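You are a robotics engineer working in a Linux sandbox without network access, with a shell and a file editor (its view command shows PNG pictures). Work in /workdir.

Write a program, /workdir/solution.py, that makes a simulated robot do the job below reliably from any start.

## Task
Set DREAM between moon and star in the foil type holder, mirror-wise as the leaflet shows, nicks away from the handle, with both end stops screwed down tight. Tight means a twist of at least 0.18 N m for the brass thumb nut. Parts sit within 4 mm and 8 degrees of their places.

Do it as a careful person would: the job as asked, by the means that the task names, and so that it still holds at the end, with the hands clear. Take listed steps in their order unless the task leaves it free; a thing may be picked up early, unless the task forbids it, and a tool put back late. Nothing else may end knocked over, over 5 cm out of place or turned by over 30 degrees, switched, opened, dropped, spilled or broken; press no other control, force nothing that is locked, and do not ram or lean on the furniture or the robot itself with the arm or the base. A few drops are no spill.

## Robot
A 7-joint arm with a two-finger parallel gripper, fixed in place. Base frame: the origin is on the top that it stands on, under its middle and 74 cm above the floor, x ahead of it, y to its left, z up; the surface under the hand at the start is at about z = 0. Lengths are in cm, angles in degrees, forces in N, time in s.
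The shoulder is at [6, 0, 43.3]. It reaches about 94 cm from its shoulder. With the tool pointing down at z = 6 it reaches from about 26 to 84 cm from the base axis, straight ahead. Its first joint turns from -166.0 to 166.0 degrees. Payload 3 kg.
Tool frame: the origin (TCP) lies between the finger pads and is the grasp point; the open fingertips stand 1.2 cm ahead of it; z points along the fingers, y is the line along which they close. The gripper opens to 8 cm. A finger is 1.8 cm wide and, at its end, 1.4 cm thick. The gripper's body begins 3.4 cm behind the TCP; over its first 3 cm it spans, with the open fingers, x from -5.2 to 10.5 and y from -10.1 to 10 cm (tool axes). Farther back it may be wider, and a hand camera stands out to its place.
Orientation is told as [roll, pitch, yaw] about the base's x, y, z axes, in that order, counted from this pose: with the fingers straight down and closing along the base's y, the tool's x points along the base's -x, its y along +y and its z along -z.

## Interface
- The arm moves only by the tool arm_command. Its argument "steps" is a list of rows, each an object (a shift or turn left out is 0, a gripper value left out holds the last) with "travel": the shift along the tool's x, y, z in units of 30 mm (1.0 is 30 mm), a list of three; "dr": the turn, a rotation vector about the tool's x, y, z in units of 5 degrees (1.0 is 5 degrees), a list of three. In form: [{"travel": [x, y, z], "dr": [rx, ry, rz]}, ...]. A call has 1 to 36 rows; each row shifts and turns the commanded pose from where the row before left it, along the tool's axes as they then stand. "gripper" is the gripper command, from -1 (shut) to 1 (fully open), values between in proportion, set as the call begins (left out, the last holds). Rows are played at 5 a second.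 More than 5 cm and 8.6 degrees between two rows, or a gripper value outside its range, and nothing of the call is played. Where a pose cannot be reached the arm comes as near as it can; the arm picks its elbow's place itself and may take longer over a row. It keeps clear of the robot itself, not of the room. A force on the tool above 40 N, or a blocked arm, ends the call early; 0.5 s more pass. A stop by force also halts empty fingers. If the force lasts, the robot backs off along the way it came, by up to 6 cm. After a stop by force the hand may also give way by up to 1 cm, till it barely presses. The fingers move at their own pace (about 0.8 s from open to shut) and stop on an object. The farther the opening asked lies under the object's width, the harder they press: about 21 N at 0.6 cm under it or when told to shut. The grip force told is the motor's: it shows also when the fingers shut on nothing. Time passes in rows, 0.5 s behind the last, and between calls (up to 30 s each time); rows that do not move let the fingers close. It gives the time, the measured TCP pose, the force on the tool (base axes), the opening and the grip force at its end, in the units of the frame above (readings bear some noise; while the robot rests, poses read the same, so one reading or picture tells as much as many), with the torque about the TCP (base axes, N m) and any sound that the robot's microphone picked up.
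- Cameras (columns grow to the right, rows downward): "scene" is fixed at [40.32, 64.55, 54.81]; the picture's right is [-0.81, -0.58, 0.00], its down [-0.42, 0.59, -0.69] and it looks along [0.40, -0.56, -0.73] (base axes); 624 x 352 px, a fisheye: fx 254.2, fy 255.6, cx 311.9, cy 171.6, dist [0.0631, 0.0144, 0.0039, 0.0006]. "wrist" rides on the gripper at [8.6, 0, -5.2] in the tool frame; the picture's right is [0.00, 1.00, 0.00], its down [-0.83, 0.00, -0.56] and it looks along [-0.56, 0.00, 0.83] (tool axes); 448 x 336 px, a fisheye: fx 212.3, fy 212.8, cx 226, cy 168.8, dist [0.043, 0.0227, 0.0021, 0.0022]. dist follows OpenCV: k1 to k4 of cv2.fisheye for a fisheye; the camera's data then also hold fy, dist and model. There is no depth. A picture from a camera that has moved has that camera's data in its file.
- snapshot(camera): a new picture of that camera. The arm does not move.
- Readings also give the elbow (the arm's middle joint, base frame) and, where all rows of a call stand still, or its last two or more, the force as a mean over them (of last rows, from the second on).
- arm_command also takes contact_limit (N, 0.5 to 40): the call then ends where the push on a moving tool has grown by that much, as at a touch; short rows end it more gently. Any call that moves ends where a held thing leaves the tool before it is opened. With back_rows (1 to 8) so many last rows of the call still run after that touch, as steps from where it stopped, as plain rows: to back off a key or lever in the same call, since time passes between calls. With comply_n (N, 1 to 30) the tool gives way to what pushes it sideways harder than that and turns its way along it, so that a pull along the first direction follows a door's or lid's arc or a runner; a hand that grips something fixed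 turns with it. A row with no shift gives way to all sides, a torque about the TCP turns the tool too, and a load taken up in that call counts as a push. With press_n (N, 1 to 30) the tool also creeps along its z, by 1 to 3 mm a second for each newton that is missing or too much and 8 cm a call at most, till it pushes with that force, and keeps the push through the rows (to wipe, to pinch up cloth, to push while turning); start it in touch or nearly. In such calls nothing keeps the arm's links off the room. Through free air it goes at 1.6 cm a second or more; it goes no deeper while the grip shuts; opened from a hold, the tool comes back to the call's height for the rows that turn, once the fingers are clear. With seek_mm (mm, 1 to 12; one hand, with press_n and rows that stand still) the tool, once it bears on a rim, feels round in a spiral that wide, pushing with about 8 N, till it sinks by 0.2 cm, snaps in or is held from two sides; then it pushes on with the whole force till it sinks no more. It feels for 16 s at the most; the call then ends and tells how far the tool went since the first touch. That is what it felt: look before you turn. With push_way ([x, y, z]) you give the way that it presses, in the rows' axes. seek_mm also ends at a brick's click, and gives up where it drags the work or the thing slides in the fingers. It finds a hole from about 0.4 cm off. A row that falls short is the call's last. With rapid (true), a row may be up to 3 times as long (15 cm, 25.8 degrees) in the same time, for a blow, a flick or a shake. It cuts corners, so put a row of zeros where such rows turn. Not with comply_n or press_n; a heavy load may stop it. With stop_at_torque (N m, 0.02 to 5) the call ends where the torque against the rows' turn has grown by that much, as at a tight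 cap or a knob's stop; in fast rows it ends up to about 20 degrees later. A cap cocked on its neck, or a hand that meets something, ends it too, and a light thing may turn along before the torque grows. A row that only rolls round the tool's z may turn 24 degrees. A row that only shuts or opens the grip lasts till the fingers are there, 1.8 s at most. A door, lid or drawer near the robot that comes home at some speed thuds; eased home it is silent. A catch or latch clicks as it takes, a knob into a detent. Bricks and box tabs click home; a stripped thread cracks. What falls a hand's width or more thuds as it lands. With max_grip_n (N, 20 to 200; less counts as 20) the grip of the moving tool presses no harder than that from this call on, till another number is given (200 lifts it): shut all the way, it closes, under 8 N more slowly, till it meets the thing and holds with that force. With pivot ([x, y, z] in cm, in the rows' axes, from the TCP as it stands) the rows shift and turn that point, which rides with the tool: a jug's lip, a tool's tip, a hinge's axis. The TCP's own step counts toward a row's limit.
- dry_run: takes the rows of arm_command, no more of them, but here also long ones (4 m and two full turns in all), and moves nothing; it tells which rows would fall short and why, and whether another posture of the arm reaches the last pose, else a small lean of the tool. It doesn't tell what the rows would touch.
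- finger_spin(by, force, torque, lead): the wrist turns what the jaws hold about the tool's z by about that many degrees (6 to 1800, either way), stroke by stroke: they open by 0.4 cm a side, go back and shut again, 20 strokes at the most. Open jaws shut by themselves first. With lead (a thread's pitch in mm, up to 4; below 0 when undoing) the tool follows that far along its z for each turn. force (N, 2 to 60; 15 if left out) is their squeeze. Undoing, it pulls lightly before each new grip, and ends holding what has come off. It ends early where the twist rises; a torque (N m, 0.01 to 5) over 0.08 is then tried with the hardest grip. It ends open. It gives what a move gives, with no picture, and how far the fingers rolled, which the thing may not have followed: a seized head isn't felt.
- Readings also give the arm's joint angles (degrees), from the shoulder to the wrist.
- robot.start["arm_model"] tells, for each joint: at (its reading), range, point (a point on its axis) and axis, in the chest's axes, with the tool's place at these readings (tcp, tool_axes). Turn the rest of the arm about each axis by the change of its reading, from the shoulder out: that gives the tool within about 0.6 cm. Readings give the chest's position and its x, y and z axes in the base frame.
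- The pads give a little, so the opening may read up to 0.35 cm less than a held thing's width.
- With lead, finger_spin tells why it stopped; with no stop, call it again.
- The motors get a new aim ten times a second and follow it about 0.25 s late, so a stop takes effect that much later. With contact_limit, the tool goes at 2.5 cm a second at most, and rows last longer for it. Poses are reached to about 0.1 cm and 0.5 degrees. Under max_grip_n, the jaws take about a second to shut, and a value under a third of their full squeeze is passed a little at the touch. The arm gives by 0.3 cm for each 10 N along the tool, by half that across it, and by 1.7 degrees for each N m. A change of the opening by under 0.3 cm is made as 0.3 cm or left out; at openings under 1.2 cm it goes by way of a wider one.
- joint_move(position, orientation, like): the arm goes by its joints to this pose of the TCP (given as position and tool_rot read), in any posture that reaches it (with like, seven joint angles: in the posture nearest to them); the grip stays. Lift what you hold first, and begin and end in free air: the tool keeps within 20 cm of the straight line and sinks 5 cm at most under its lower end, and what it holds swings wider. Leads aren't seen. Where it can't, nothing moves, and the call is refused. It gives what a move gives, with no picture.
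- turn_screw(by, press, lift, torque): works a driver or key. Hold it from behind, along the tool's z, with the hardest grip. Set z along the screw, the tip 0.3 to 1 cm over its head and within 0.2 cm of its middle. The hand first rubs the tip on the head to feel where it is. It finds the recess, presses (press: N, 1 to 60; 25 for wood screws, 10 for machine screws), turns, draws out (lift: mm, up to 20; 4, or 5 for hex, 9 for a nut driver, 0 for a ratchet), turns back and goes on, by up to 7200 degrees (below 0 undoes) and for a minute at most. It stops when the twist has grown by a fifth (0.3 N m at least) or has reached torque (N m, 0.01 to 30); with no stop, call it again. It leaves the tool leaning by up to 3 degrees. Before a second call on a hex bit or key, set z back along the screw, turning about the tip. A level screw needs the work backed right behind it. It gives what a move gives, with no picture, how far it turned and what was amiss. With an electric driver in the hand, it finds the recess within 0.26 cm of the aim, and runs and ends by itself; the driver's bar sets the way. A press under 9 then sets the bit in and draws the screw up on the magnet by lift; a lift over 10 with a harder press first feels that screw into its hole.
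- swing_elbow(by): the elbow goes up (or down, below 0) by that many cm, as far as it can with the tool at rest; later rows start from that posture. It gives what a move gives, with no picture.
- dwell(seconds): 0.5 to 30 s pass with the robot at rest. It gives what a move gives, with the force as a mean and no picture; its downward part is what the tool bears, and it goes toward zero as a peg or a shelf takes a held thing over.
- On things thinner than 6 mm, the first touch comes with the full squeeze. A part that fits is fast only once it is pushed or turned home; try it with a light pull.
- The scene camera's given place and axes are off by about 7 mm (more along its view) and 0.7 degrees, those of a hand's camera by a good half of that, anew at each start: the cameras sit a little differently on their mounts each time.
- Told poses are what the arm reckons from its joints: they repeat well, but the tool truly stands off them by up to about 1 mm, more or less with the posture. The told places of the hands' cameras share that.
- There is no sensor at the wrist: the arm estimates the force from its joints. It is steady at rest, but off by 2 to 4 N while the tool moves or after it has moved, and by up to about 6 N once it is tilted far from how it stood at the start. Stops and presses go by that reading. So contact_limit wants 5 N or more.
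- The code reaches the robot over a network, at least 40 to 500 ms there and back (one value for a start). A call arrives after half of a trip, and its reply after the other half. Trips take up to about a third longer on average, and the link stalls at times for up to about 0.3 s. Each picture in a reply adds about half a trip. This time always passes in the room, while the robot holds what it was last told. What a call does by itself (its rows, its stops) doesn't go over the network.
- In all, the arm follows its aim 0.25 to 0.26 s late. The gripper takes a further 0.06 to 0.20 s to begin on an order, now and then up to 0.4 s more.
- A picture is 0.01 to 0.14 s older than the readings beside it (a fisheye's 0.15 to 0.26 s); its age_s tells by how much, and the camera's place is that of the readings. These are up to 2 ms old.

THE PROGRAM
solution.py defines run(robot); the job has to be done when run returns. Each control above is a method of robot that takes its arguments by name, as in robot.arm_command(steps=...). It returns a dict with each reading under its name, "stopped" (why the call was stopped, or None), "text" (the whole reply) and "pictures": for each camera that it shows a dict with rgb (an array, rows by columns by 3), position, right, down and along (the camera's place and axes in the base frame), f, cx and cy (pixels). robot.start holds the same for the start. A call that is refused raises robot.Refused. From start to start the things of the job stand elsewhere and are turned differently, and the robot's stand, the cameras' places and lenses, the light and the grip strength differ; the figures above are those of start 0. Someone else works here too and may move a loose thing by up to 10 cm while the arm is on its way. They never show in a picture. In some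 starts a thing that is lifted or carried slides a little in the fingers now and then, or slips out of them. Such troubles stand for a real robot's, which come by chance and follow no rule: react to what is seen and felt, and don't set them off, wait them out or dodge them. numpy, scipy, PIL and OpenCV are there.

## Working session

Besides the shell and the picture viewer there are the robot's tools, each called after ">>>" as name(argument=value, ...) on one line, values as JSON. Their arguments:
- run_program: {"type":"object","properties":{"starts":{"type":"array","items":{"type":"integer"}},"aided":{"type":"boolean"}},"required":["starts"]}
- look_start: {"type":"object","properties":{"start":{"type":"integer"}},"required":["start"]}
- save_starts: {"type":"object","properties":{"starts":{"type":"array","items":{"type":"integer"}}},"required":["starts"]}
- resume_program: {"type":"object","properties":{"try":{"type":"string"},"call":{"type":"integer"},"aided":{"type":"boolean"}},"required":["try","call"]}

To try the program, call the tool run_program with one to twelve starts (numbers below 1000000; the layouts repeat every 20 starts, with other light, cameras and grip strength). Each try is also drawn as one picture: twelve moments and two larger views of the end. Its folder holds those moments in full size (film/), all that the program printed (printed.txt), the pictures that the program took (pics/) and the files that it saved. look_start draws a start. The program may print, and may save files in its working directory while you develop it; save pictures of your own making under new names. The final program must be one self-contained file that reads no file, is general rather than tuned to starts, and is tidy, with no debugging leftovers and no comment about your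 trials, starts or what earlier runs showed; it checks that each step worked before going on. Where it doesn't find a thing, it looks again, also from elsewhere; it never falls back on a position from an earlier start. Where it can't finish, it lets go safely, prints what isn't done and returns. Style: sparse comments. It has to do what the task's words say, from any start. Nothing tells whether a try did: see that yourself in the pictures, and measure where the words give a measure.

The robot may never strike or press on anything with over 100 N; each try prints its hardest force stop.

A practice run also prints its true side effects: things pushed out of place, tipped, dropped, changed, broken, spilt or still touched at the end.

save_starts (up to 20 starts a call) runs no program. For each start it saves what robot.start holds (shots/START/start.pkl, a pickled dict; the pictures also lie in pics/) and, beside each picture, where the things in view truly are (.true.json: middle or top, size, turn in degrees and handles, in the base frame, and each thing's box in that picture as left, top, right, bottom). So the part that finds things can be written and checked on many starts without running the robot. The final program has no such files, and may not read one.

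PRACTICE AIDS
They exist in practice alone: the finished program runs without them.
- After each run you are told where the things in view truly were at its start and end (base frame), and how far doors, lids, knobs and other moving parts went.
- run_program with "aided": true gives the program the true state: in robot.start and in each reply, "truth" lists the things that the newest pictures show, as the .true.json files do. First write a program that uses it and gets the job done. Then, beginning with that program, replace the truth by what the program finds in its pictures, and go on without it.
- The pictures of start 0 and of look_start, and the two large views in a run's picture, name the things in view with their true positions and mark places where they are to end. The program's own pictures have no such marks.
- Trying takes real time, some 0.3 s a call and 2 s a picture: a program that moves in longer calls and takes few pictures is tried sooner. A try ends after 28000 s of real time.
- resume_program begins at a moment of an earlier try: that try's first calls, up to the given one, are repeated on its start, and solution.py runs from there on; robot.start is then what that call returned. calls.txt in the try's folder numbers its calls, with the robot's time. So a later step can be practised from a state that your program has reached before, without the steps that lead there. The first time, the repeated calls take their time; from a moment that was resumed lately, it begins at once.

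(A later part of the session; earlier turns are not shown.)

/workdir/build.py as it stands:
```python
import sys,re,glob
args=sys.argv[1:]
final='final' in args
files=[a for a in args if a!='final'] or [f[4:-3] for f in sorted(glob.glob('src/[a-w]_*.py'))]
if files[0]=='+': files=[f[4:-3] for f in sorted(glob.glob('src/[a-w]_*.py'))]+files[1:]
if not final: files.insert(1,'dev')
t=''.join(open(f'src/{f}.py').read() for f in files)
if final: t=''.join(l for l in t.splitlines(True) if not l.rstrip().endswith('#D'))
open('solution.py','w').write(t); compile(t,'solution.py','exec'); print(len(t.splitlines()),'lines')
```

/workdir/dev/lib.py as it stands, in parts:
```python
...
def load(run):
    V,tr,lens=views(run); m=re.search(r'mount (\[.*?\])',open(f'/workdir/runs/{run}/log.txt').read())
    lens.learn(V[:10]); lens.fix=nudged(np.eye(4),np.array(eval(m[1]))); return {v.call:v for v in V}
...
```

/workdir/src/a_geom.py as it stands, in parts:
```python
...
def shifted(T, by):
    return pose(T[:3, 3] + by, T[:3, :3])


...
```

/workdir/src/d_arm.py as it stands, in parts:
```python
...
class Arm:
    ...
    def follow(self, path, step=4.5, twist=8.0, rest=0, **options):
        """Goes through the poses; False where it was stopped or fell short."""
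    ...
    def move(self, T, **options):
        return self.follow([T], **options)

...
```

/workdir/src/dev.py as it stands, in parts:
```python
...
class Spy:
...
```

```bash
cd /workdir && for r in 100 103 104 107; do echo == $r; W=170 dev/lg 015_start$r 0 9999 | grep "TROUBLE\|BLOCK\|SITS\|drag\|dry" | awk '{ if ($2=="SITS") printf "%s %s %s; ", $1,$3,$NF; else print }' ; done
```

```text
== 100
61|21 drag <[33.05,26.15,0.0] yaw -0.0> <[36.05,29.15,0.0] yaw -0.0>
105|23 stop 144.00; 129|25 BLOCKED 0 0 [0.07,-0.02,1.29,0.06,0.23,0.21]
136|25 BLOCKED 0.13 0.00 [-0.11,0.01,1.36,-0.04,-0.2,-0.08]
150|26 stop 197.70; 275|32 nut 441.40; 409|41 nut 719.50; 439|43 star 754.00; 487|48 M 812.00; 519|51 A 846.50; == 103
55|25 drag <[27.99,26.13,0.0] yaw 0.0> <[29.49,30.63,0.01] yaw -10.0>
102|28 stop 157.50; 133|30 stop 195.90; 270|37 nut 464.10; 282|38 TROUBLE the nut is not between the fingers
407|54 nut 756.60; == 104
49|19 drag <[18.01,26.14,0.0] yaw -0.1> <[18.03,35.14,0.0] yaw -0.1>
123|23 stop 167.60; 148|25 BLOCKED 0 0 [-0.0,0.02,1.38,0.13,-0.15,-0.12]
155|25 BLOCKED 0.13 0.00 [0.06,0.04,2.38,0.13,0.15,-0.12]
169|26 stop 226.10; 298|33 nut 515.00; 423|39 nut 783.30; 469|44 star 843.90; 517|48 M 911.30; 549|51 A 949.90; 551|51 TROUBLE the arm stopped on its way (stopped in row 10: the arm was blocked (arm near the robot's body))
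552|52   dry 2 [-7.72,33.13,3.4] row 1 (row 1 (row 1: the arm would meet the robot's body; short by 0.7 cm and 2.0 degrees; another posture of the arm reaches the last po
553|52   dry 3 [-7.72,33.13,3.4] row 1 (row 1 (row 1: the arm would meet the robot's body; short by 0.7 cm and 2.0 degrees; another posture of the arm reaches the last po
554|52   dry 4 [-7.72,33.13,3.4] row 2 (row 2 (row 2: the arm would meet the robot's body; short by 0.7 cm and 1.0 degrees; another posture of the arm reaches the last po
555|52   dry 26 [-7.72,33.13,3.4] row 24, 25,  (row 24: the arm would meet the robot's body; short by 0.1 cm and 6.0 degrees; another posture of the arm reaches the last 
556|52   dry 27 [-7.72,33.13,3.4] row 24, 25,  (row 24: the arm would meet the robot's body; short by 0.1 cm and 6.0 degrees; another posture of the arm reaches the last 
557|52   dry 27 [-7.72,33.13,3.4] row 11, 13,  (row 11: the arm would meet the robot's body; short by 0.0 cm and 5.0 degrees; another posture of the arm reaches the last 
558|52   dry 2 [-7.72,33.13,3.65] row 1 (row 1 (row 1: the arm would meet the robot's body; short by 0.7 cm and 2.0 degrees; another posture of the arm reaches the last p
568|52 TROUBLE the E could not be reached
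612|58 E 1018.40; 644|60 moon 1057.50; 676|63 D 1098.70; 716|67 R 1154.10; 722|68 star 1159.80; 722|68 M 1159.80; 722|68 A 1159.80; 722|68 E 1159.80; 722|68 moon 1159.80; 722|68 D 1159.80; 722|68 R 1159.80; 722|68 TROUBLE the holder cannot be slid to where the hand has room
722|68 TROUBLE the holder cannot be slid to where the hand has room
722|68 TROUBLE the holder cannot be slid to where the hand has room
== 107
58|20   dry 1 [72.45,45.9,7.67] row 1 (row 1 (row 1: the arm is stretched; short by 1.6 cm and 0.0 degrees; no clear posture reaches the last pose from here; it does with
62|20 TROUBLE the stop is no longer where it was
82|26   dry 1 [79.65,44.7,8.02] row 1 (row 1 (row 1: the arm is stretched; short by 4.0 cm and 0.0 degrees; no clear posture reaches the last pose from here)
83|26   dry 1 [77.28,42.86,8.02] row 1 (row 1 (row 1: the arm is stretched; short by 1.0 cm and 0.0 degrees; no clear posture reaches the last pose from here)
89|26 TROUBLE the arm stopped on its way (stopped in row 13: the held thing left the tool)
129|30 stop 174.80; 153|32 BLOCKED 0 0 [0.05,-0.04,1.3,0.12,-0.09,0.18]
158|32 BLOCKED 0.13 0.00 [0.04,0.04,2.35,-0.38,0.11,0.17]
165|32 BLOCKED -0.13 0.00 [0.03,0.02,0.65,0.12,-0.09,-0.32]
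172|32 BLOCKED 0.07 0.11 [-0.03,0.07,2.39,0.12,-0.19,0.18]
177|33 BLOCKED -0.07 -0.11 [0.01,-0.0,1.3,0.02,0.01,-0.22]
182|33 BLOCKED -0.06 0.11 [-0.02,0.02,2.31,0.02,0.01,-0.22]
189|33 BLOCKED 0.07 -0.11 [0.02,-0.05,2.28,0.02,0.01,0.28]
196|33 BLOCKED 0.26 0.00 [0.01,0.07,2.23,0.02,0.11,0.28]
203|33 BLOCKED -0.26 0.00 [-0.0,-0.01,2.37,0.03,-0.01,-0.22]
208|33 BLOCKED 0.13 0.23 [0.02,0.01,2.33,0.03,0.09,-0.22]
215|34 BLOCKED -0.13 -0.23 [0.08,-0.02,2.36,0.03,-0.0,0.28]
221|34 BLOCKED -0.13 0.23 [-0.0,-0.01,2.31,-0.07,-0.2,-0.03]
228|34 BLOCKED 0.13 -0.23 [-0.0,0.04,2.31,0.03,-0.3,-0.02]
263|36 BLOCKED 0 0 [-0.0,0.02,1.3,-0.01,0.28,-0.05]
270|37 BLOCKED 0.13 0.00 [0.08,0.02,2.32,-0.11,-0.22,-0.05]
277|37 BLOCKED -0.13 0.00 [-0.04,0.09,2.25,-0.01,0.28,-0.05]
283|37 BLOCKED 0.07 0.11 [-0.07,-0.06,1.29,0.29,-0.22,0.05]
290|37 BLOCKED -0.07 -0.11 [-0.01,-0.01,2.29,-0.21,-0.12,-0.05]
304|38 stop 353.60; 405|44 nut 582.70; 534|52 nut 848.40; 539|53   dry 1 [86.04,18.63,7.26] row 1 (row 1 (row 1: the arm is stretched; short by 3.2 cm and 0.0 degrees; no clear posture reaches the last pose from here)
559|54 BLOCKED 0 0 [-0.0,-0.0,0.32,-0.14,0.02,0.13]
574|55 star 897.30; 620|59 M 952.50; 652|61 A 987.30; 666|63 TROUBLE the arm stopped on its way (stopped in row 6: the held thing left the tool)
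707|73   dry 29 [43.49,9.71,2.19] row 21, 22,  (row 21: joint 6, 7 at its end (1 is at the shoulder); short by 0.2 cm and 7.0 degrees; another posture of the arm reaches 
708|73   dry 30 [43.49,9.71,2.19] row 21, 22,  (row 21: joint 6, 7 at its end (1 is at the shoulder); short by 0.2 cm and 7.0 degrees; another posture of the arm reaches 
709|73   dry 29 [43.49,9.71,2.19] row 22, 23,  (row 22: joint 6, 7 at its end (1 is at the shoulder); short by 0.2 cm and 3.0 degrees; another posture of the arm reaches 
710|73   dry 8 [43.69,9.34,1.87] row 4, 5, 6, (row 4: joint 5, 6 at its end (1 is at the shoulder); short by 0.3 cm and 4.0 degrees; another posture of the arm reaches th
711|73   dry 8 [43.69,9.34,1.87] row 4, 5, 6, (row 4: joint 5, 6 at its end (1 is at the shoulder); short by 0.3 cm and 5.0 degrees; another posture of the arm reaches th
712|73   dry 10 [43.69,9.34,1.87] row 6, 7, 8, (row 6: joint 5, 6 at its end (1 is at the shoulder); short by 0.3 cm and 4.0 degrees; another posture of the arm reaches t
713|73   dry 30 [43.56,9.57,2.1] row 20, 21,  (row 20: joint 6, 7 at its end (1 is at the shoulder); short by 0.2 cm and 3.0 degrees; another posture of the arm reaches t
714|73   dry 31 [43.56,9.57,2.1] row 20, 21,  (row 20: joint 6, 7 at its end (1 is at the shoulder); short by 0.2 cm and 3.0 degrees; another posture of the arm reaches t
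715|73   dry 32 [43.56,9.57,2.1] row 21, 22,  (row 21: joint 6, 7 at its end (1 is at the shoulder); short by 0.2 cm and 6.0 degrees; another posture of the arm reaches t
716|73   dry 29 [43.43,9.81,1.97] row 21, 22,  (row 21: joint 6, 7 at its end (1 is at the shoulder); short by 0.2 cm and 7.0 degrees; another posture of the arm reaches 
717|73   dry 30 [43.43,9.81,1.97] row 21, 22,  (row 21: joint 6, 7 at its end (1 is at the shoulder); short by 0.2 cm and 7.0 degrees; another posture of the arm reaches 
718|73   dry 29 [43.43,9.81,1.97] row 22, 23,  (row 22: joint 6, 7 at its end (1 is at the shoulder); short by 0.2 cm and 3.0 degrees; another posture of the arm reaches 
719|74   dry 7 [43.55,9.59,1.81] row 4, 5, 6  (row 4: joint 5, 6 at its end (1 is at the shoulder); short by 0.3 cm and 3.0 degrees; another posture of the arm reaches th
720|74   dry 7 [43.55,9.59,1.81] row 4, 5, 6  (row 4: joint 5, 6 at its end (1 is at the shoulder); short by 0.3 cm and 4.0 degrees; another posture of the arm reaches th
721|74   dry 8 [43.55,9.59,1.81] row 5, 6, 7  (row 5: joint 5, 6 at its end (1 is at the shoulder); short by 0.2 cm and 4.0 degrees; another posture of the arm reaches th
722|74   dry 7 [43.63,9.45,1.99] row 4, 5, 6  (row 4: joint 5, 6 at its end (1 is at the shoulder); short by 0.3 cm and 4.0 degrees; another posture of the arm reaches th
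723|74   dry 7 [43.63,9.45,1.99] row 4, 5, 6  (row 4: joint 5, 6 at its end (1 is at the shoulder); short by 0.3 cm and 4.0 degrees; another posture of the arm reaches th
724|74   dry 8 [43.63,9.45,1.99] row 5, 6, 7  (row 5: joint 5, 6 at its end (1 is at the shoulder); short by 0.2 cm and 4.0 degrees; another posture of the arm reaches th
741|75   dry 29 [43.51,9.68,2.19] row 21, 22,  (row 21: joint 6, 7 at its end (1 is at the shoulder); short by 0.2 cm and 3.0 degrees; another posture of the arm reaches 
742|75   dry 30 [43.51,9.68,2.19] row 21, 22,  (row 21: joint 6, 7 at its end (1 is at the shoulder); short by 0.3 cm and 7.0 degrees; another posture of the arm reaches 
743|75   dry 29 [43.51,9.68,2.19] row 21, 22,  (row 21: joint 6, 7 at its end (1 is at the shoulder); short by 0.1 cm and 3.0 degrees; another posture of the arm reaches 
744|76   dry 8 [43.72,9.32,1.87] row 4, 5, 6, (row 4: joint 5, 6 at its end (1 is at the shoulder); short by 0.4 cm and 4.0 degrees; another posture of the arm reaches th
745|76   dry 9 [43.72,9.32,1.87] row 4, 5, 6, (row 4: joint 5, 6 at its end (1 is at the shoulder); short by 0.4 cm and 4.0 degrees; another posture of the arm reaches th
746|76   dry 10 [43.72,9.32,1.87] row 6, 7, 8, (row 6: joint 5, 6 at its end (1 is at the shoulder); short by 0.4 cm and 4.0 degrees; another posture of the arm reaches t
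747|76   dry 30 [43.59,9.55,2.1] row 19, 20,  (row 19: joint 6, 7 at its end (1 is at the shoulder); short by 0.2 cm and 3.0 degrees; another posture of the arm reaches t
748|76   dry 31 [43.59,9.55,2.1] row 20, 21,  (row 20: joint 6, 7 at its end (1 is at the shoulder); short by 0.2 cm and 3.0 degrees; another posture of the arm reaches t
749|76   dry 30 [43.59,9.55,2.1] row 21, 22,  (row 21: joint 6, 7 at its end (1 is at the shoulder); short by 0.2 cm and 6.0 degrees; another posture of the arm reaches t
750|76   dry 29 [43.45,9.78,1.97] row 21, 22,  (row 21: joint 6, 7 at its end (1 is at the shoulder); short by 0.3 cm and 7.0 degrees; another posture of the arm reaches 
751|76   dry 30 [43.45,9.78,1.97] row 21, 22,  (row 21: joint 6, 7 at its end (1 is at the shoulder); short by 0.3 cm and 7.0 degrees; another posture of the arm reaches 
752|76   dry 29 [43.45,9.78,1.97] row 22, 23,  (row 22: joint 6, 7 at its end (1 is at the shoulder); short by 0.2 cm and 3.0 degrees; another posture of the arm reaches 
753|76   dry 7 [43.57,9.57,1.81] row 4, 5, 6  (row 4: joint 5, 6 at its end (1 is at the shoulder); short by 0.3 cm and 4.0 degrees; another posture of the arm reaches th
754|76   dry 8 [43.57,9.57,1.81] row 4, 5, 6  (row 4: joint 5, 6 at its end (1 is at the shoulder); short by 0.3 cm and 4.0 degrees; another posture of the arm reaches th
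755|76   dry 8 [43.57,9.57,1.81] row 5, 6, 7  (row 5: joint 5, 6 at its end (1 is at the shoulder); short by 0.2 cm and 4.0 degrees; another posture of the arm reaches th
756|76   dry 7 [43.66,9.42,1.99] row 4, 5, 6  (row 4: joint 5, 6 at its end (1 is at the shoulder); short by 0.3 cm and 4.0 degrees; another posture of the arm reaches th
757|76   dry 7 [43.66,9.42,1.99] row 4, 5, 6  (row 4: joint 5, 6 at its end (1 is at the shoulder); short by 0.4 cm and 5.0 degrees; another posture of the arm reaches th
758|76   dry 8 [43.66,9.42,1.99] row 5, 6, 7  (row 5: joint 5, 6 at its end (1 is at the shoulder); short by 0.3 cm and 4.0 degrees; another posture of the arm reaches th
775|78   dry 29 [43.54,9.62,2.19] row 21, 22,  (row 21: joint 6, 7 at its end (1 is at the shoulder); short by 0.2 cm and 3.0 degrees; another posture of the arm reaches 
776|78   dry 30 [43.54,9.62,2.19] row 21, 22,  (row 21: joint 6, 7 at its end (1 is at the shoulder); short by 0.2 cm and 3.0 degrees; another posture of the arm reaches 
777|78   dry 29 [43.54,9.62,2.19] row 21, 22,  (row 21: joint 6, 7 at its end (1 is at the shoulder); short by 0.1 cm and 3.0 degrees; another posture of the arm reaches 
778|78   dry 8 [43.75,9.26,1.87] row 4, 5, 6, (row 4: joint 5, 6 at its end (1 is at the shoulder); short by 0.4 cm and 4.0 degrees; another posture of the arm reaches th
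779|78   dry 8 [43.75,9.26,1.87] row 4, 5, 6, (row 4: joint 5, 6 at its end (1 is at the shoulder); short by 0.4 cm and 6.0 degrees; another posture of the arm reaches th
780|78   dry 10 [43.75,9.26,1.87] row 6, 7, 8, (row 6: joint 5, 6 at its end (1 is at the shoulder); short by 0.4 cm and 5.0 degrees; another posture of the arm reaches t
781|78   dry 30 [43.62,9.49,2.1] row 19, 20,  (row 19: joint 6, 7 at its end (1 is at the shoulder); short by 0.2 cm and 3.0 degrees; another posture of the arm reaches t
782|78   dry 31 [43.62,9.49,2.1] row 20, 21,  (row 20: joint 6, 7 at its end (1 is at the shoulder); short by 0.2 cm and 3.0 degrees; another posture of the arm reaches t
783|78   dry 32 [43.62,9.49,2.1] row 21, 22,  (row 21: joint 6, 7 at its end (1 is at the shoulder); short by 0.3 cm and 6.0 degrees; another posture of the arm reaches t
784|78   dry 29 [43.49,9.72,1.97] row 21, 22,  (row 21: joint 6, 7 at its end (1 is at the shoulder); short by 0.3 cm and 7.0 degrees; another posture of the arm reaches 
785|78   dry 30 [43.49,9.72,1.97] row 21, 22,  (row 21: joint 6, 7 at its end (1 is at the shoulder); short by 0.3 cm and 7.0 degrees; another posture of the arm reaches 
786|78   dry 29 [43.49,9.72,1.97] row 21, 22,  (row 21: joint 6, 7 at its end (1 is at the shoulder); short by 0.1 cm and 3.0 degrees; another posture of the arm reaches 
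787|79   dry 7 [43.61,9.51,1.8] row 4, 5, 6  (row 4: joint 5, 6 at its end (1 is at the shoulder); short by 0.3 cm and 4.0 degrees; another posture of the arm reaches the
788|79   dry 7 [43.61,9.51,1.8] row 4, 5, 6  (row 4: joint 5, 6 at its end (1 is at the shoulder); short by 0.3 cm and 4.0 degrees; another posture of the arm reaches the
789|79   dry 8 [43.61,9.51,1.8] row 5, 6, 7  (row 5: joint 5, 6 at its end (1 is at the shoulder); short by 0.2 cm and 4.0 degrees; another posture of the arm reaches the
790|79   dry 7 [43.69,9.37,1.99] row 4, 5, 6  (row 4: joint 5, 6 at its end (1 is at the shoulder); short by 0.4 cm and 4.0 degrees; another posture of the arm reaches th
791|79   dry 8 [43.69,9.37,1.99] row 4, 5, 6  (row 4: joint 5, 6 at its end (1 is at the shoulder); short by 0.4 cm and 4.0 degrees; another posture of the arm reaches th
792|79   dry 8 [43.69,9.37,1.99] row 5, 6, 7  (row 5: joint 5, 6 at its end (1 is at the shoulder); short by 0.3 cm and 4.0 degrees; another posture of the arm reaches th
809|80   dry 29 [43.56,9.6,2.19] row 21, 22,  (row 21: joint 6, 7 at its end (1 is at the shoulder); short by 0.2 cm and 3.0 degrees; another posture of the arm reaches t
810|81   dry 30 [43.56,9.6,2.19] row 21, 22,  (row 21: joint 6, 7 at its end (1 is at the shoulder); short by 0.2 cm and 3.0 degrees; another posture of the arm reaches t
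811|81   dry 29 [43.56,9.6,2.19] row 21, 22,  (row 21: joint 6, 7 at its end (1 is at the shoulder); short by 0.2 cm and 3.0 degrees; another posture of the arm reaches t
812|81   dry 8 [43.77,9.24,1.87] row 4, 5, 6, (row 4: joint 5, 6 at its end (1 is at the shoulder); short by 0.4 cm and 4.0 degrees; another posture of the arm reaches th
813|81   dry 9 [43.77,9.24,1.87] row 4, 5, 6, (row 4: joint 5, 6 at its end (1 is at the shoulder); short by 0.4 cm and 4.0 degrees; another posture of the arm reaches th
814|81   dry 10 [43.77,9.24,1.87] row 6, 7, 8, (row 6: joint 5, 6 at its end (1 is at the shoulder); short by 0.4 cm and 5.0 degrees; another posture of the arm reaches t
815|81   dry 30 [43.63,9.47,2.1] row 19, 20,  (row 19: joint 6, 7 at its end (1 is at the shoulder); short by 0.2 cm and 3.0 degrees; another posture of the arm reaches t
< truncated lines 112-144 >
...6, (row 4: joint 5, 6 at its end (1 is at the shoulder); short by 0.4 cm and 5.0 degrees; another posture of the arm reaches th
881|86   dry 9 [43.81,9.28,1.87] row 4, 5, 6, (row 4: joint 5, 6 at its end (1 is at the shoulder); short by 0.4 cm and 5.0 degrees; another posture of the arm reaches th
882|86   dry 10 [43.81,9.28,1.87] row 6, 7, 8, (row 6: joint 5, 6 at its end (1 is at the shoulder); short by 0.4 cm and 5.0 degrees; another posture of the arm reaches t
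883|86   dry 30 [43.68,9.51,2.1] row 19, 20,  (row 19: joint 6, 7 at its end (1 is at the shoulder); short by 0.2 cm and 3.0 degrees; another posture of the arm reaches t
884|86   dry 31 [43.68,9.51,2.1] row 19, 20,  (row 19: joint 6, 7 at its end (1 is at the shoulder); short by 0.2 cm and 3.0 degrees; another posture of the arm reaches t
885|86   dry 31 [43.68,9.51,2.1] row 22, 23,  (row 22: joint 6, 7 at its end (1 is at the shoulder); short by 0.2 cm and 3.0 degrees; another posture of the arm reaches t
886|86   dry 29 [43.54,9.74,1.97] row 21, 22,  (row 21: joint 6, 7 at its end (1 is at the shoulder); short by 0.2 cm and 3.0 degrees; another posture of the arm reaches 
887|86   dry 30 [43.54,9.74,1.97] row 21, 22,  (row 21: joint 6, 7 at its end (1 is at the shoulder); short by 0.2 cm and 3.0 degrees; another posture of the arm reaches 
888|86   dry 30 [43.54,9.74,1.97] row 22, 23,  (row 22: joint 6, 7 at its end (1 is at the shoulder); short by 0.2 cm and 3.0 degrees; another posture of the arm reaches 
889|86   dry 7 [43.66,9.53,1.8] row 4, 5, 6  (row 4: joint 5, 6 at its end (1 is at the shoulder); short by 0.3 cm and 4.0 degrees; another posture of the arm reaches the
890|86   dry 8 [43.66,9.53,1.8] row 4, 5, 6  (row 4: joint 5, 6 at its end (1 is at the shoulder); short by 0.4 cm and 4.0 degrees; another posture of the arm reaches the
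891|86   dry 8 [43.66,9.53,1.8] row 5, 6, 7  (row 5: joint 5, 6 at its end (1 is at the shoulder); short by 0.3 cm and 4.0 degrees; another posture of the arm reaches the
892|86   dry 7 [43.75,9.39,1.99] row 4, 5, 6  (row 4: joint 5, 6 at its end (1 is at the shoulder); short by 0.4 cm and 4.0 degrees; another posture of the arm reaches th
893|86   dry 7 [43.75,9.39,1.99] row 4, 5, 6  (row 4: joint 5, 6 at its end (1 is at the shoulder); short by 0.4 cm and 5.0 degrees; another posture of the arm reaches th
894|86   dry 8 [43.75,9.39,1.99] row 5, 6, 7  (row 5: joint 5, 6 at its end (1 is at the shoulder); short by 0.3 cm and 5.0 degrees; another posture of the arm reaches th
911|88   dry 29 [43.57,9.64,2.19] row 21, 22,  (row 21: joint 6, 7 at its end (1 is at the shoulder); short by 0.2 cm and 3.0 degrees; another posture of the arm reaches 
912|88   dry 30 [43.57,9.64,2.19] row 21, 22,  (row 21: joint 6, 7 at its end (1 is at the shoulder); short by 0.3 cm and 7.0 degrees; another posture of the arm reaches 
913|88   dry 30 [43.57,9.64,2.19] row 22, 23,  (row 22: joint 6, 7 at its end (1 is at the shoulder); short by 0.1 cm and 3.0 degrees; another posture of the arm reaches 
914|89   dry 8 [43.78,9.28,1.87] row 4, 5, 6, (row 4: joint 5, 6 at its end (1 is at the shoulder); short by 0.4 cm and 4.0 degrees; another posture of the arm reaches th
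915|89   dry 8 [43.78,9.28,1.87] row 4, 5, 6, (row 4: joint 5, 6 at its end (1 is at the shoulder); short by 0.4 cm and 6.0 degrees; another posture of the arm reaches th
916|89   dry 10 [43.78,9.28,1.87] row 6, 7, 8, (row 6: joint 5, 6 at its end (1 is at the shoulder); short by 0.4 cm and 5.0 degrees; another posture of the arm reaches t
917|89   dry 30 [43.65,9.51,2.1] row 19, 20,  (row 19: joint 6, 7 at its end (1 is at the shoulder); short by 0.2 cm and 3.0 degrees; another posture of the arm reaches t
918|89   dry 31 [43.65,9.51,2.1] row 19, 20,  (row 19: joint 6, 7 at its end (1 is at the shoulder); short by 0.2 cm and 3.0 degrees; another posture of the arm reaches t
919|89   dry 32 [43.65,9.51,2.1] row 21, 22,  (row 21: joint 6, 7 at its end (1 is at the shoulder); short by 0.3 cm and 6.0 degrees; another posture of the arm reaches t
920|89   dry 29 [43.51,9.74,1.97] row 21, 22,  (row 21: joint 6, 7 at its end (1 is at the shoulder); short by 0.3 cm and 7.0 degrees; another posture of the arm reaches 
921|89   dry 30 [43.51,9.74,1.97] row 21, 22,  (row 21: joint 6, 7 at its end (1 is at the shoulder); short by 0.3 cm and 7.0 degrees; another posture of the arm reaches 
922|89   dry 30 [43.51,9.74,1.97] row 23, 24,  (row 23: joint 6, 7 at its end (1 is at the shoulder); short by 0.2 cm and 3.0 degrees; another posture of the arm reaches 
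923|89   dry 7 [43.63,9.53,1.81] row 4, 5, 6  (row 4: joint 5, 6 at its end (1 is at the shoulder); short by 0.3 cm and 4.0 degrees; another posture of the arm reaches th
924|89   dry 7 [43.63,9.53,1.81] row 4, 5, 6  (row 4: joint 5, 6 at its end (1 is at the shoulder); short by 0.3 cm and 4.0 degrees; another posture of the arm reaches th
925|89   dry 8 [43.63,9.53,1.81] row 5, 6, 7  (row 5: joint 5, 6 at its end (1 is at the shoulder); short by 0.2 cm and 4.0 degrees; another posture of the arm reaches th
926|89   dry 7 [43.72,9.39,1.99] row 4, 5, 6  (row 4: joint 5, 6 at its end (1 is at the shoulder); short by 0.4 cm and 4.0 degrees; another posture of the arm reaches th
927|89   dry 8 [43.72,9.39,1.99] row 4, 5, 6  (row 4: joint 5, 6 at its end (1 is at the shoulder); short by 0.4 cm and 4.0 degrees; another posture of the arm reaches th
928|89   dry 8 [43.72,9.39,1.99] row 5, 6, 7  (row 5: joint 5, 6 at its end (1 is at the shoulder); short by 0.3 cm and 4.0 degrees; another posture of the arm reaches th
945|91   dry 29 [43.53,9.53,2.19] row 21, 22,  (row 21: joint 6, 7 at its end (1 is at the shoulder); short by 0.2 cm and 3.0 degrees; another posture of the arm reaches 
946|91   dry 30 [43.53,9.53,2.19] row 21, 22,  (row 21: joint 6, 7 at its end (1 is at the shoulder); short by 0.2 cm and 3.0 degrees; another posture of the arm reaches 
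947|91   dry 30 [43.53,9.53,2.19] row 22, 23,  (row 22: joint 6, 7 at its end (1 is at the shoulder); short by 0.2 cm and 3.0 degrees; another posture of the arm reaches 
948|91   dry 8 [43.74,9.16,1.87] row 4, 5, 6, (row 4: joint 5, 6 at its end (1 is at the shoulder); short by 0.4 cm and 4.0 degrees; another posture of the arm reaches th
949|91   dry 9 [43.74,9.16,1.87] row 4, 5, 6, (row 4: joint 5, 6 at its end (1 is at the shoulder); short by 0.4 cm and 4.0 degrees; another posture of the arm reaches th
950|91   dry 10 [43.74,9.16,1.87] row 6, 7, 8, (row 6: joint 5, 6 at its end (1 is at the shoulder); short by 0.4 cm and 4.0 degrees; another posture of the arm reaches t
951|91   dry 30 [43.61,9.39,2.1] row 19, 20,  (row 19: joint 6, 7 at its end (1 is at the shoulder); short by 0.2 cm and 3.0 degrees; another posture of the arm reaches t
952|91   dry 31 [43.61,9.39,2.1] row 20, 21,  (row 20: joint 6, 7 at its end (1 is at the shoulder); short by 0.2 cm and 3.0 degrees; another posture of the arm reaches t
953|91   dry 31 [43.61,9.39,2.1] row 22, 23,  (row 22: joint 6, 7 at its end (1 is at the shoulder); short by 0.2 cm and 6.0 degrees; another posture of the arm reaches t
954|92   dry 29 [43.48,9.62,1.97] row 21, 22,  (row 21: joint 6, 7 at its end (1 is at the shoulder); short by 0.3 cm and 7.0 degrees; another posture of the arm reaches 
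955|92   dry 30 [43.48,9.62,1.97] row 21, 22,  (row 21: joint 6, 7 at its end (1 is at the shoulder); short by 0.3 cm and 7.0 degrees; another posture of the arm reaches 
956|92   dry 30 [43.48,9.62,1.97] row 22, 23,  (row 22: joint 6, 7 at its end (1 is at the shoulder); short by 0.1 cm and 3.0 degrees; another posture of the arm reaches 
957|92   dry 7 [43.6,9.41,1.8] row 4, 5, 6  (row 4: joint 5, 6 at its end (1 is at the shoulder); short by 0.3 cm and 4.0 degrees; another posture of the arm reaches the 
958|92   dry 8 [43.6,9.41,1.8] row 4, 5, 6  (row 4: joint 5, 6 at its end (1 is at the shoulder); short by 0.3 cm and 4.0 degrees; another posture of the arm reaches the 
959|92   dry 8 [43.6,9.41,1.8] row 5, 6, 7  (row 5: joint 5, 6 at its end (1 is at the shoulder); short by 0.2 cm and 4.0 degrees; another posture of the arm reaches the 
960|92   dry 7 [43.68,9.27,1.99] row 4, 5, 6  (row 4: joint 5, 6 at its end (1 is at the shoulder); short by 0.4 cm and 4.0 degrees; another posture of the arm reaches th
961|92   dry 7 [43.68,9.27,1.99] row 4, 5, 6  (row 4: joint 5, 6 at its end (1 is at the shoulder); short by 0.4 cm and 5.0 degrees; another posture of the arm reaches th
962|92   dry 8 [43.68,9.27,1.99] row 5, 6, 7  (row 5: joint 5, 6 at its end (1 is at the shoulder); short by 0.3 cm and 4.0 degrees; another posture of the arm reaches th
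979|94   dry 29 [43.48,9.55,2.19] row 21, 22,  (row 21: joint 6, 7 at its end (1 is at the shoulder); short by 0.2 cm and 3.0 degrees; another posture of the arm reaches 
980|94   dry 30 [43.48,9.55,2.19] row 21, 22,  (row 21: joint 6, 7 at its end (1 is at the shoulder); short by 0.2 cm and 3.0 degrees; another posture of the arm reaches 
981|94   dry 30 [43.48,9.55,2.19] row 22, 23,  (row 22: joint 6, 7 at its end (1 is at the shoulder); short by 0.1 cm and 3.0 degrees; another posture of the arm reaches 
982|94   dry 8 [43.69,9.19,1.87] row 4, 5, 6, (row 4: joint 5, 6 at its end (1 is at the shoulder); short by 0.4 cm and 4.0 degrees; another posture of the arm reaches th
983|94   dry 9 [43.69,9.19,1.87] row 4, 5, 6, (row 4: joint 5, 6 at its end (1 is at the shoulder); short by 0.4 cm and 4.0 degrees; another posture of the arm reaches th
984|95   dry 10 [43.69,9.19,1.87] row 6, 7, 8, (row 6: joint 5, 6 at its end (1 is at the shoulder); short by 0.4 cm and 4.0 degrees; another posture of the arm reaches t
985|95   dry 30 [43.56,9.42,2.1] row 19, 20,  (row 19: joint 6, 7 at its end (1 is at the shoulder); short by 0.2 cm and 3.0 degrees; another posture of the arm reaches t
986|95   dry 31 [43.56,9.42,2.1] row 19, 20,  (row 19: joint 6, 7 at its end (1 is at the shoulder); short by 0.2 cm and 3.0 degrees; another posture of the arm reaches t
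987|95   dry 31 [43.56,9.42,2.1] row 22, 23,  (row 22: joint 6, 7 at its end (1 is at the shoulder); short by 0.2 cm and 6.0 degrees; another posture of the arm reaches t
988|95   dry 29 [43.43,9.65,1.97] row 21, 22,  (row 21: joint 6, 7 at its end (1 is at the shoulder); short by 0.3 cm and 7.0 degrees; another posture of the arm reaches 
989|95   dry 30 [43.43,9.65,1.97] row 21, 22,  (row 21: joint 6, 7 at its end (1 is at the shoulder); short by 0.3 cm and 7.0 degrees; another posture of the arm reaches 
990|95   dry 30 [43.43,9.65,1.97] row 22, 23,  (row 22: joint 6, 7 at its end (1 is at the shoulder); short by 0.1 cm and 3.0 degrees; another posture of the arm reaches 
991|95   dry 7 [43.55,9.44,1.8] row 4, 5, 6  (row 4: joint 5, 6 at its end (1 is at the shoulder); short by 0.3 cm and 4.0 degrees; another posture of the arm reaches the
992|95   dry 8 [43.55,9.44,1.8] row 4, 5, 6  (row 4: joint 5, 6 at its end (1 is at the shoulder); short by 0.3 cm and 4.0 degrees; another posture of the arm reaches the
993|95   dry 8 [43.55,9.44,1.8] row 5, 6, 7  (row 5: joint 5, 6 at its end (1 is at the shoulder); short by 0.2 cm and 4.0 degrees; another posture of the arm reaches the
994|95   dry 7 [43.63,9.3,1.99] row 4, 5, 6  (row 4: joint 5, 6 at its end (1 is at the shoulder); short by 0.3 cm and 4.0 degrees; another posture of the arm reaches the
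995|95   dry 8 [43.63,9.3,1.99] row 4, 5, 6  (row 4: joint 5, 6 at its end (1 is at the shoulder); short by 0.3 cm and 4.0 degrees; another posture of the arm reaches the
996|95   dry 8 [43.63,9.3,1.99] row 5, 6, 7  (row 5: joint 5, 6 at its end (1 is at the shoulder); short by 0.3 cm and 4.0 degrees; another posture of the arm reaches the
1013|98   dry 29 [43.56,9.44,2.19] row 21, 22,  (row 21: joint 6, 7 at its end (1 is at the shoulder); short by 0.2 cm and 3.0 degrees; another posture of the arm reaches
1014|98   dry 30 [43.56,9.44,2.19] row 21, 22,  (row 21: joint 6, 7 at its end (1 is at the shoulder); short by 0.2 cm and 3.0 degrees; another posture of the arm reaches
1015|98   dry 30 [43.56,9.44,2.19] row 22, 23,  (row 22: joint 6, 7 at its end (1 is at the shoulder); short by 0.2 cm and 3.0 degrees; another posture of the arm reaches
1016|98   dry 8 [43.77,9.08,1.87] row 4, 5, 6, (row 4: joint 5, 6 at its end (1 is at the shoulder); short by 0.4 cm and 4.0 degrees; another posture of the arm reaches t
1017|98   dry 8 [43.77,9.08,1.87] row 4, 5, 6, (row 4: joint 5, 6 at its end (1 is at the shoulder); short by 0.4 cm and 6.0 degrees; another posture of the arm reaches t
1018|98   dry 10 [43.77,9.08,1.87] row 6, 7, 8, (row 6: joint 5, 6 at its end (1 is at the shoulder); short by 0.4 cm and 5.0 degrees; another posture of the arm reaches 
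1019|98   dry 30 [43.63,9.31,2.1] row 19, 20,  (row 19: joint 6, 7 at its end (1 is at the shoulder); short by 0.2 cm and 3.0 degrees; another posture of the arm reaches 
1020|98   dry 31 [43.63,9.31,2.1] row 19, 20,  (row 19: joint 6, 7 at its end (1 is at the shoulder); short by 0.2 cm and 3.0 degrees; another posture of the arm reaches 
1021|98   dry 31 [43.63,9.31,2.1] row 22, 23,  (row 22: joint 6, 7 at its end (1 is at the shoulder); short by 0.2 cm and 6.0 degrees; another posture of the arm reaches 
1022|98   dry 29 [43.5,9.54,1.97] row 21, 22,  (row 21: joint 6, 7 at its end (1 is at the shoulder); short by 0.2 cm and 3.0 degrees; another posture of the arm reaches 
1023|98   dry 30 [43.5,9.54,1.97] row 21, 22,  (row 21: joint 6, 7 at its end (1 is at the shoulder); short by 0.2 cm and 3.0 degrees; another posture of the arm reaches 
1024|98   dry 30 [43.5,9.54,1.97] row 22, 23,  (row 22: joint 6, 7 at its end (1 is at the shoulder); short by 0.1 cm and 3.0 degrees; another posture of the arm reaches 
1025|98   dry 7 [43.62,9.33,1.8] row 4, 5, 6  (row 4: joint 5, 6 at its end (1 is at the shoulder); short by 0.3 cm and 4.0 degrees; another posture of the arm reaches th
1026|98   dry 8 [43.62,9.33,1.8] row 4, 5, 6  (row 4: joint 5, 6 at its end (1 is at the shoulder); short by 0.3 cm and 4.0 degrees; another posture of the arm reaches th
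1027|98   dry 8 [43.62,9.33,1.8] row 5, 6, 7  (row 5: joint 5, 6 at its end (1 is at the shoulder); short by 0.3 cm and 4.0 degrees; another posture of the arm reaches th
1028|98   dry 7 [43.7,9.19,1.99] row 4, 5, 6  (row 4: joint 5, 6 at its end (1 is at the shoulder); short by 0.4 cm and 4.0 degrees; another posture of the arm reaches th
1029|98   dry 8 [43.7,9.19,1.99] row 4, 5, 6  (row 4: joint 5, 6 at its end (1 is at the shoulder); short by 0.4 cm and 4.0 degrees; another posture of the arm reaches th
1030|98   dry 8 [43.7,9.19,1.99] row 5, 6, 7  (row 5: joint 5, 6 at its end (1 is at the shoulder); short by 0.3 cm and 4.0 degrees; another posture of the arm reaches th
```

```bash
cd /workdir && cat > dev/lg <<'E'
#!/bin/bash
# lg RUN FROM TO [pattern-to-exclude]   (N=max lines, W=width)
grep -v "${4:-  mv \|  id \|  thing\|?\|  dry }" /workdir/runs/$1*/log.txt | awk -F'|' -v a=${2:-0} -v b=${3:-9999} '$1>=a && $1<=b' | sed 's/ up \[-\?0.0,-\?0.0,1.0\]//g; s/; the commanded pose is now the measured one//' | cut -c1-${W:-150} | head -${N:-40}
E
cat > dev/sm <<'E'
#!/usr/bin/env python3
# compact story of runs
import sys,glob,re,itertools
for d in sorted(sum((glob.glob('/workdir/runs/'+a+'*') for a in sys.argv[1:]),[])):
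    o=[]; 
    for l in open(d+'/log.txt'):
        n=l.split('|')[0]; w=l.split()
        if len(w)<2: continue
        if w[1]=='SITS': o.append((w[2],n))
        elif w[1]=='TROUBLE': o.append(('!'+' '.join(w[2:]).replace('the ','')[:62],n))
        elif w[1]=='BLOCKED': o.append(('B%.1f'%float(w[4].strip('[]').split(',')[2]),n))
        elif w[1] in('dry','drag','POSTURE'): o.append((w[1],n))
        elif w[1]=='set': o.append(('down',n))
        elif 'passed its limit' in l: o.append(('FORCE'+re.search(r'limit at (\d+)',l)[1],n))
    s=' '.join((lambda g:f"{k}@{g[0][1]}"+(f"x{len(g)}" if len(g)>1 else ''))(list(g)) for k,g in itertools.groupby(o,lambda e:e[0]))
    s=re.sub(r'star@(\d+) M@\1 A@\1 E@\1 moon@\1 D@\1 R@\1',r'LINE@\1',s)
    print(d.split('/')[-1],s[:900])
E
chmod +x dev/sm; cat src/dev.py; python3 - <<'E'
import pickle,glob
s=pickle.load(open(sorted(glob.glob('/workdir/shots/*/start.pkl'))[0],'rb'))
print(s['arm_model']); print([k for k in s])
E
sed -n 60,62p runs/015_start107/calls.txt | cut -c1-300; W=200 dev/lg 015_start104 53 60 xxx
```

```text
import time as _time, pickle as _pickle
_LOGF = None
_CALLS = [0]
def LOG(*a):
    global _LOGF
    if _LOGF is None: _LOGF = open('log.txt', 'w', buffering=1)
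    def f(v):
        if isinstance(v, np.ndarray):
            if v.shape == (4, 4): return f'<{f(v[:3, 3])} yaw {heading(v[:3, 0]):.1f} up {f(v[:3, 2])}>'
            return str(np.round(v, 2).tolist()).replace(' ', '')
        if isinstance(v, (float, np.floating)): return f'{v:.2f}'
        return str(v)
    print(f'{_CALLS[0]}|{_time.process_time():.0f}', *[f(v) for v in a if not (v is None or (isinstance(v, (str, dict)) and not v))], file=_LOGF)
def EXTRA(r):
    known = ('stopped', 'text', 'time_s', 'position', 'tool_rot', 'contact_force', 'torque', 'gripper_width', 'grip_force', 'joint angles', 'elbow', "joints allow a turn about the tool's z of", 'chest position', 'chest axes', 'truth', 'pictures', 'mean force')
    return {k: v for k, v in r.items() if k not in known}
class Spy:
    def __init__(s, r):
        s._r = r; s.start = r.start; s.Refused = r.Refused; s.last = r.start; s.truth = {}; s.f = open('shots.pkl', 'wb'); s.see(r.start)
    def see(s, d):
        for t in d.get('truth') or []:
            if 'yaw' in t and 'size' in t and 'centre' in t: s.truth[t['name'], round(t['centre'][0]), round(t['centre'][1])] = t
    def __getattr__(s, n):
        def call(**k):
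            _CALLS[0] += 1
            d = getattr(s._r, n)(**k)
            s.see(d)
            if 'position' in d: s.last = d
            if n == 'snapshot':
                c = dict(list(d['pictures'].values())[0]); c['rgb'] = cv2.imencode('.png', c['rgb'])[1]
                _pickle.dump(dict(call=_CALLS[0], pic=c, truth=d.get('truth'), tag=s.__dict__.get('tag'), **{k: s.last[k] for k in ('position', 'tool_rot', 'gripper_width', 'joint angles', 'time_s')}), s.f); s.f.flush()
            return d
        return call
{'at': [79.31, 2.57, 0.5, 135.57, -0.07, 41.88, 79.9], 'range': [[-164.0, 164.0], [-99.0, 99.0], [-164.0, 164.0], [6.0, 174.0], [-164.0, 164.0], [-33.0, 179.0], [-209.0, 119.0]], 'point': [[6.0, 0.0, 0.0], [6.0, 0.0, 0.0], [6.26, 1.39, 31.57], [7.72, 9.51, 31.2], [13.33, 40.77, 8.11], [13.33, 40.77, 8.11], [14.89, 49.43, -2.6]], 'axis': [[0.0, 0.0, 1.0], [-0.9826, 0.1855, 0.0], [0.0083, 0.0441, 0.999], [-0.9842, 0.1769, 0.0004], [0.1178, 0.6568, -0.7448], [-0.9844, 0.176, -0.0004], [0.0003, -0.0005, -1.0]], 'slides': [False, False, False, False, False, False, False], 'tcp': [14.89, 49.43, -12.6], 'tool_axes': [[-1.0, 0.0007, -0.0003], [0.0007, 1.0, -0.0005], [0.0003, -0.0005, -1.0]]}
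['stopped', 'text', 'time_s', 'position', 'tool_rot', 'contact_force', 'torque', 'gripper_width', 'grip_force', 'joint angles', 'elbow', 'chest position', 'chest axes', 'pictures', 'arm_model']
60 88.1 s arm_command
61 88.2 s snapshot
62 89.3 s arm_command
53|19   mv 1 [20.23,26.14,2.73] [0.09,0.05,-0.01] [0.0, -0.1, -0.2] F [-0.3,-0.1,0.0] w 6.19 {'contact_limit': 9}
54|19   mv 1 [20.23,26.14,2.73] [0.09,-0.05,0.01] [0.0, -0.2, -0.1] F [-1.53,-3.04,1.18] w 4.80 {'gripper': -1.0}
55|19   mv 36 [20.22,32.44,3.8] [0.09,-0.19,0.37] [-0.4, -0.2, 0.3] F [2.0,-3.4,-9.1] w 4.80
56|19   mv 12 [20.22,35.14,3.8] [0.15,-0.45,0.6] [-0.6, -0.2, 0.2] F [-1.9,-16.4,4.2] w 4.80 ASTRAY
57|19   mv 9 [20.37,34.69,2.74] [0.08,-0.06,0.92] [-0.8, -0.2, 0.3] F [0.4,0.4,-16.8] w 4.80 stopped in row 7: the force on the tool passed its limit at 48 N (the  ASTRAY
58|19   mv 1 [20.45,34.63,3.66] [0.01,0.0,-0.05] [-0.5, -0.4, 0.4] F [-0.38,-0.38,-2.62] w 6.19 {'gripper': 0.55}
59|19   mv 4 [20.45,34.63,9.16] [-0.08,-0.09,-0.06] [-0.6, -0.4, 0.4] F [0.0,0.9,-1.4] w 6.19
```

```bash
cd /workdir && grep -A22 "== 4" tab.txt | head -21 | cut -c1-70 | grep -v letter; for r in 100 103; do grep -A12 " drag " runs/015_start$r/log.txt | grep "w 4\.[0-9]" | cut -c1-130; done
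```

```text
== 4 [28.32, 39.39, 31.58] [0.0, 0.0, 0.0] [56.9, -6.1, 3.6, 144.6, 0.
    black end stop       (-19.8, 36.7, 2.5) [6.4, 2.5, 2.6] 141.0 0 
    black end stop       (44.2, 40.0, 2.5) [6.4, 2.5, 2.6] 0.0 0 
    brass thumb nut      (-11.3, 39.0, 2.2) [2.6, 2.6, 2.0] 152.0 0 
    brass thumb nut      (45.2, 47.3, 1.0) [2.6, 2.6, 2.0] 9.0 0 
    foil type holder     (18.0, 30.0, 1.7) [28.9, 14.2, 3.4] 0.0 0 
    foil type leaflet    (13.7, 58.9, 13.3) [42.0, 19.3, 26.5] 2.0 0 
    moon ornament        (-11.8, 24.1, 2.4) [1.9, 2.5, 2.3] 92.0 0 
    second type board    (49.0, 33.0, 0.6) [23.0, 24.0, 1.2] 0.0 0 
    star ornament        (38.2, 19.6, 1.2) [2.4, 2.5, 2.3] 178.0 0 
== 5 [-4.44, 39.95, 29.33] [0.1, 0.2, 0.1] [52.6, -15.7, 54.4, 152.2, 
    black end stop       (-37.0, 11.2, 2.5) [6.4, 2.5, 2.6] 179.0 0 
    black end stop       (11.6, 57.3, 2.5) [6.4, 2.5, 2.6] 47.0 0 
66|21   mv 1 [35.25,26.19,2.68] [0.07,-0.08,-0.03] [0.0, -0.1, 0.1] F [0.29,-2.84,1.95] w 4.81 {'gripper': -1.0}
67|21   mv 28 [38.25,29.15,3.8] [0.01,-0.01,0.02] [0.0, 0.0, 0.4] F [-1.4,-0.4,-19.3] w 4.81
68|21   mv 9 [38.25,29.15,2.06] [0.12,0.0,0.77] [0.0, -0.1, 0.2] F [-0.6,-3.6,5.6] w 4.81 ASTRAY
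60|25   mv 1 [25.68,26.12,2.77] [0.04,0.05,0.01] [0.0, -0.1, 179.9] F [-1.5,-0.28,0.54] w 4.81 {'gripper': -1.0}
61|25   mv 33 [27.32,31.01,3.81] [0.01,0.05,0.08] [-0.1, -0.1, 170.2] F [0.7,0.4,-19.4] w 4.81
62|25   mv 9 [27.32,31.01,2.11] [0.08,0.18,0.78] [-0.1, 0.1, 170.1] F [3.5,2.2,-8.7] w 4.81 ASTRAY
```

View /workdir/runs/015_start104/film.png

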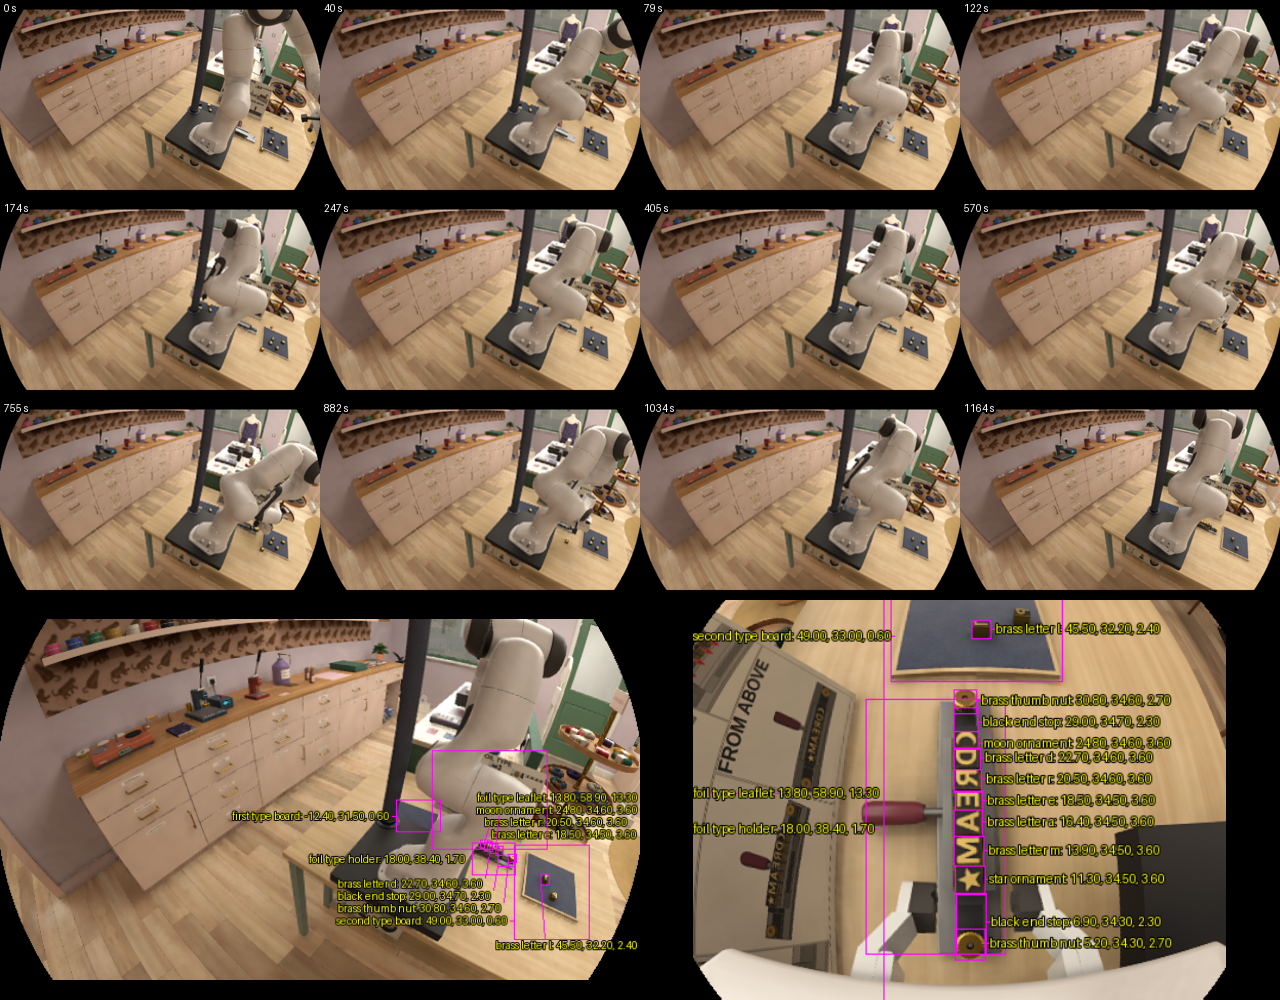

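```bash
cd /workdir
cat src/x_nut.py | head -8; cat > src/x_drag.py <<'E'
def run(robot):
    robot = Spy(robot)
    arm = Arm(robot)
    T = shifted(arm.T, Z*1.1)
    arm.follow([T]*4, step=.25)
    for i in range(7):
        r = arm.reply
        d = robot.snapshot(camera='wrist')
        h = [t for t in d['truth'] if 'holder' in t['name']]
        print(np.round(arm.T[:3,3],2), r['tool_rot'], r['contact_force'], r['torque'], [(t['centre'], t.get('tilt'), t.get('foot_top_z')) for t in h], r['stopped'])
        if i < 6: arm.move(shifted(arm.aim, Y*1.5), step=.25)
E
python3 build.py a_geom d_arm x_drag
```

```text
def run(robot):
    arm = Arm(robot)
    def rd(tag):
        r = arm.reply
        y = [t['yaw'] % 360 for t in robot.snapshot(camera='wrist')['truth'] if 'nut' in t['name'] and t['centre'][0] > 40]
        LOG(tag, r['tool_rot'][2], 'tq', r['torque'][2], 'F', arm.force, y, (r['stopped'] or '')[:110], {k: v for k, v in EXTRA(r).items() if k != 'stops so far'})
370 lines
```

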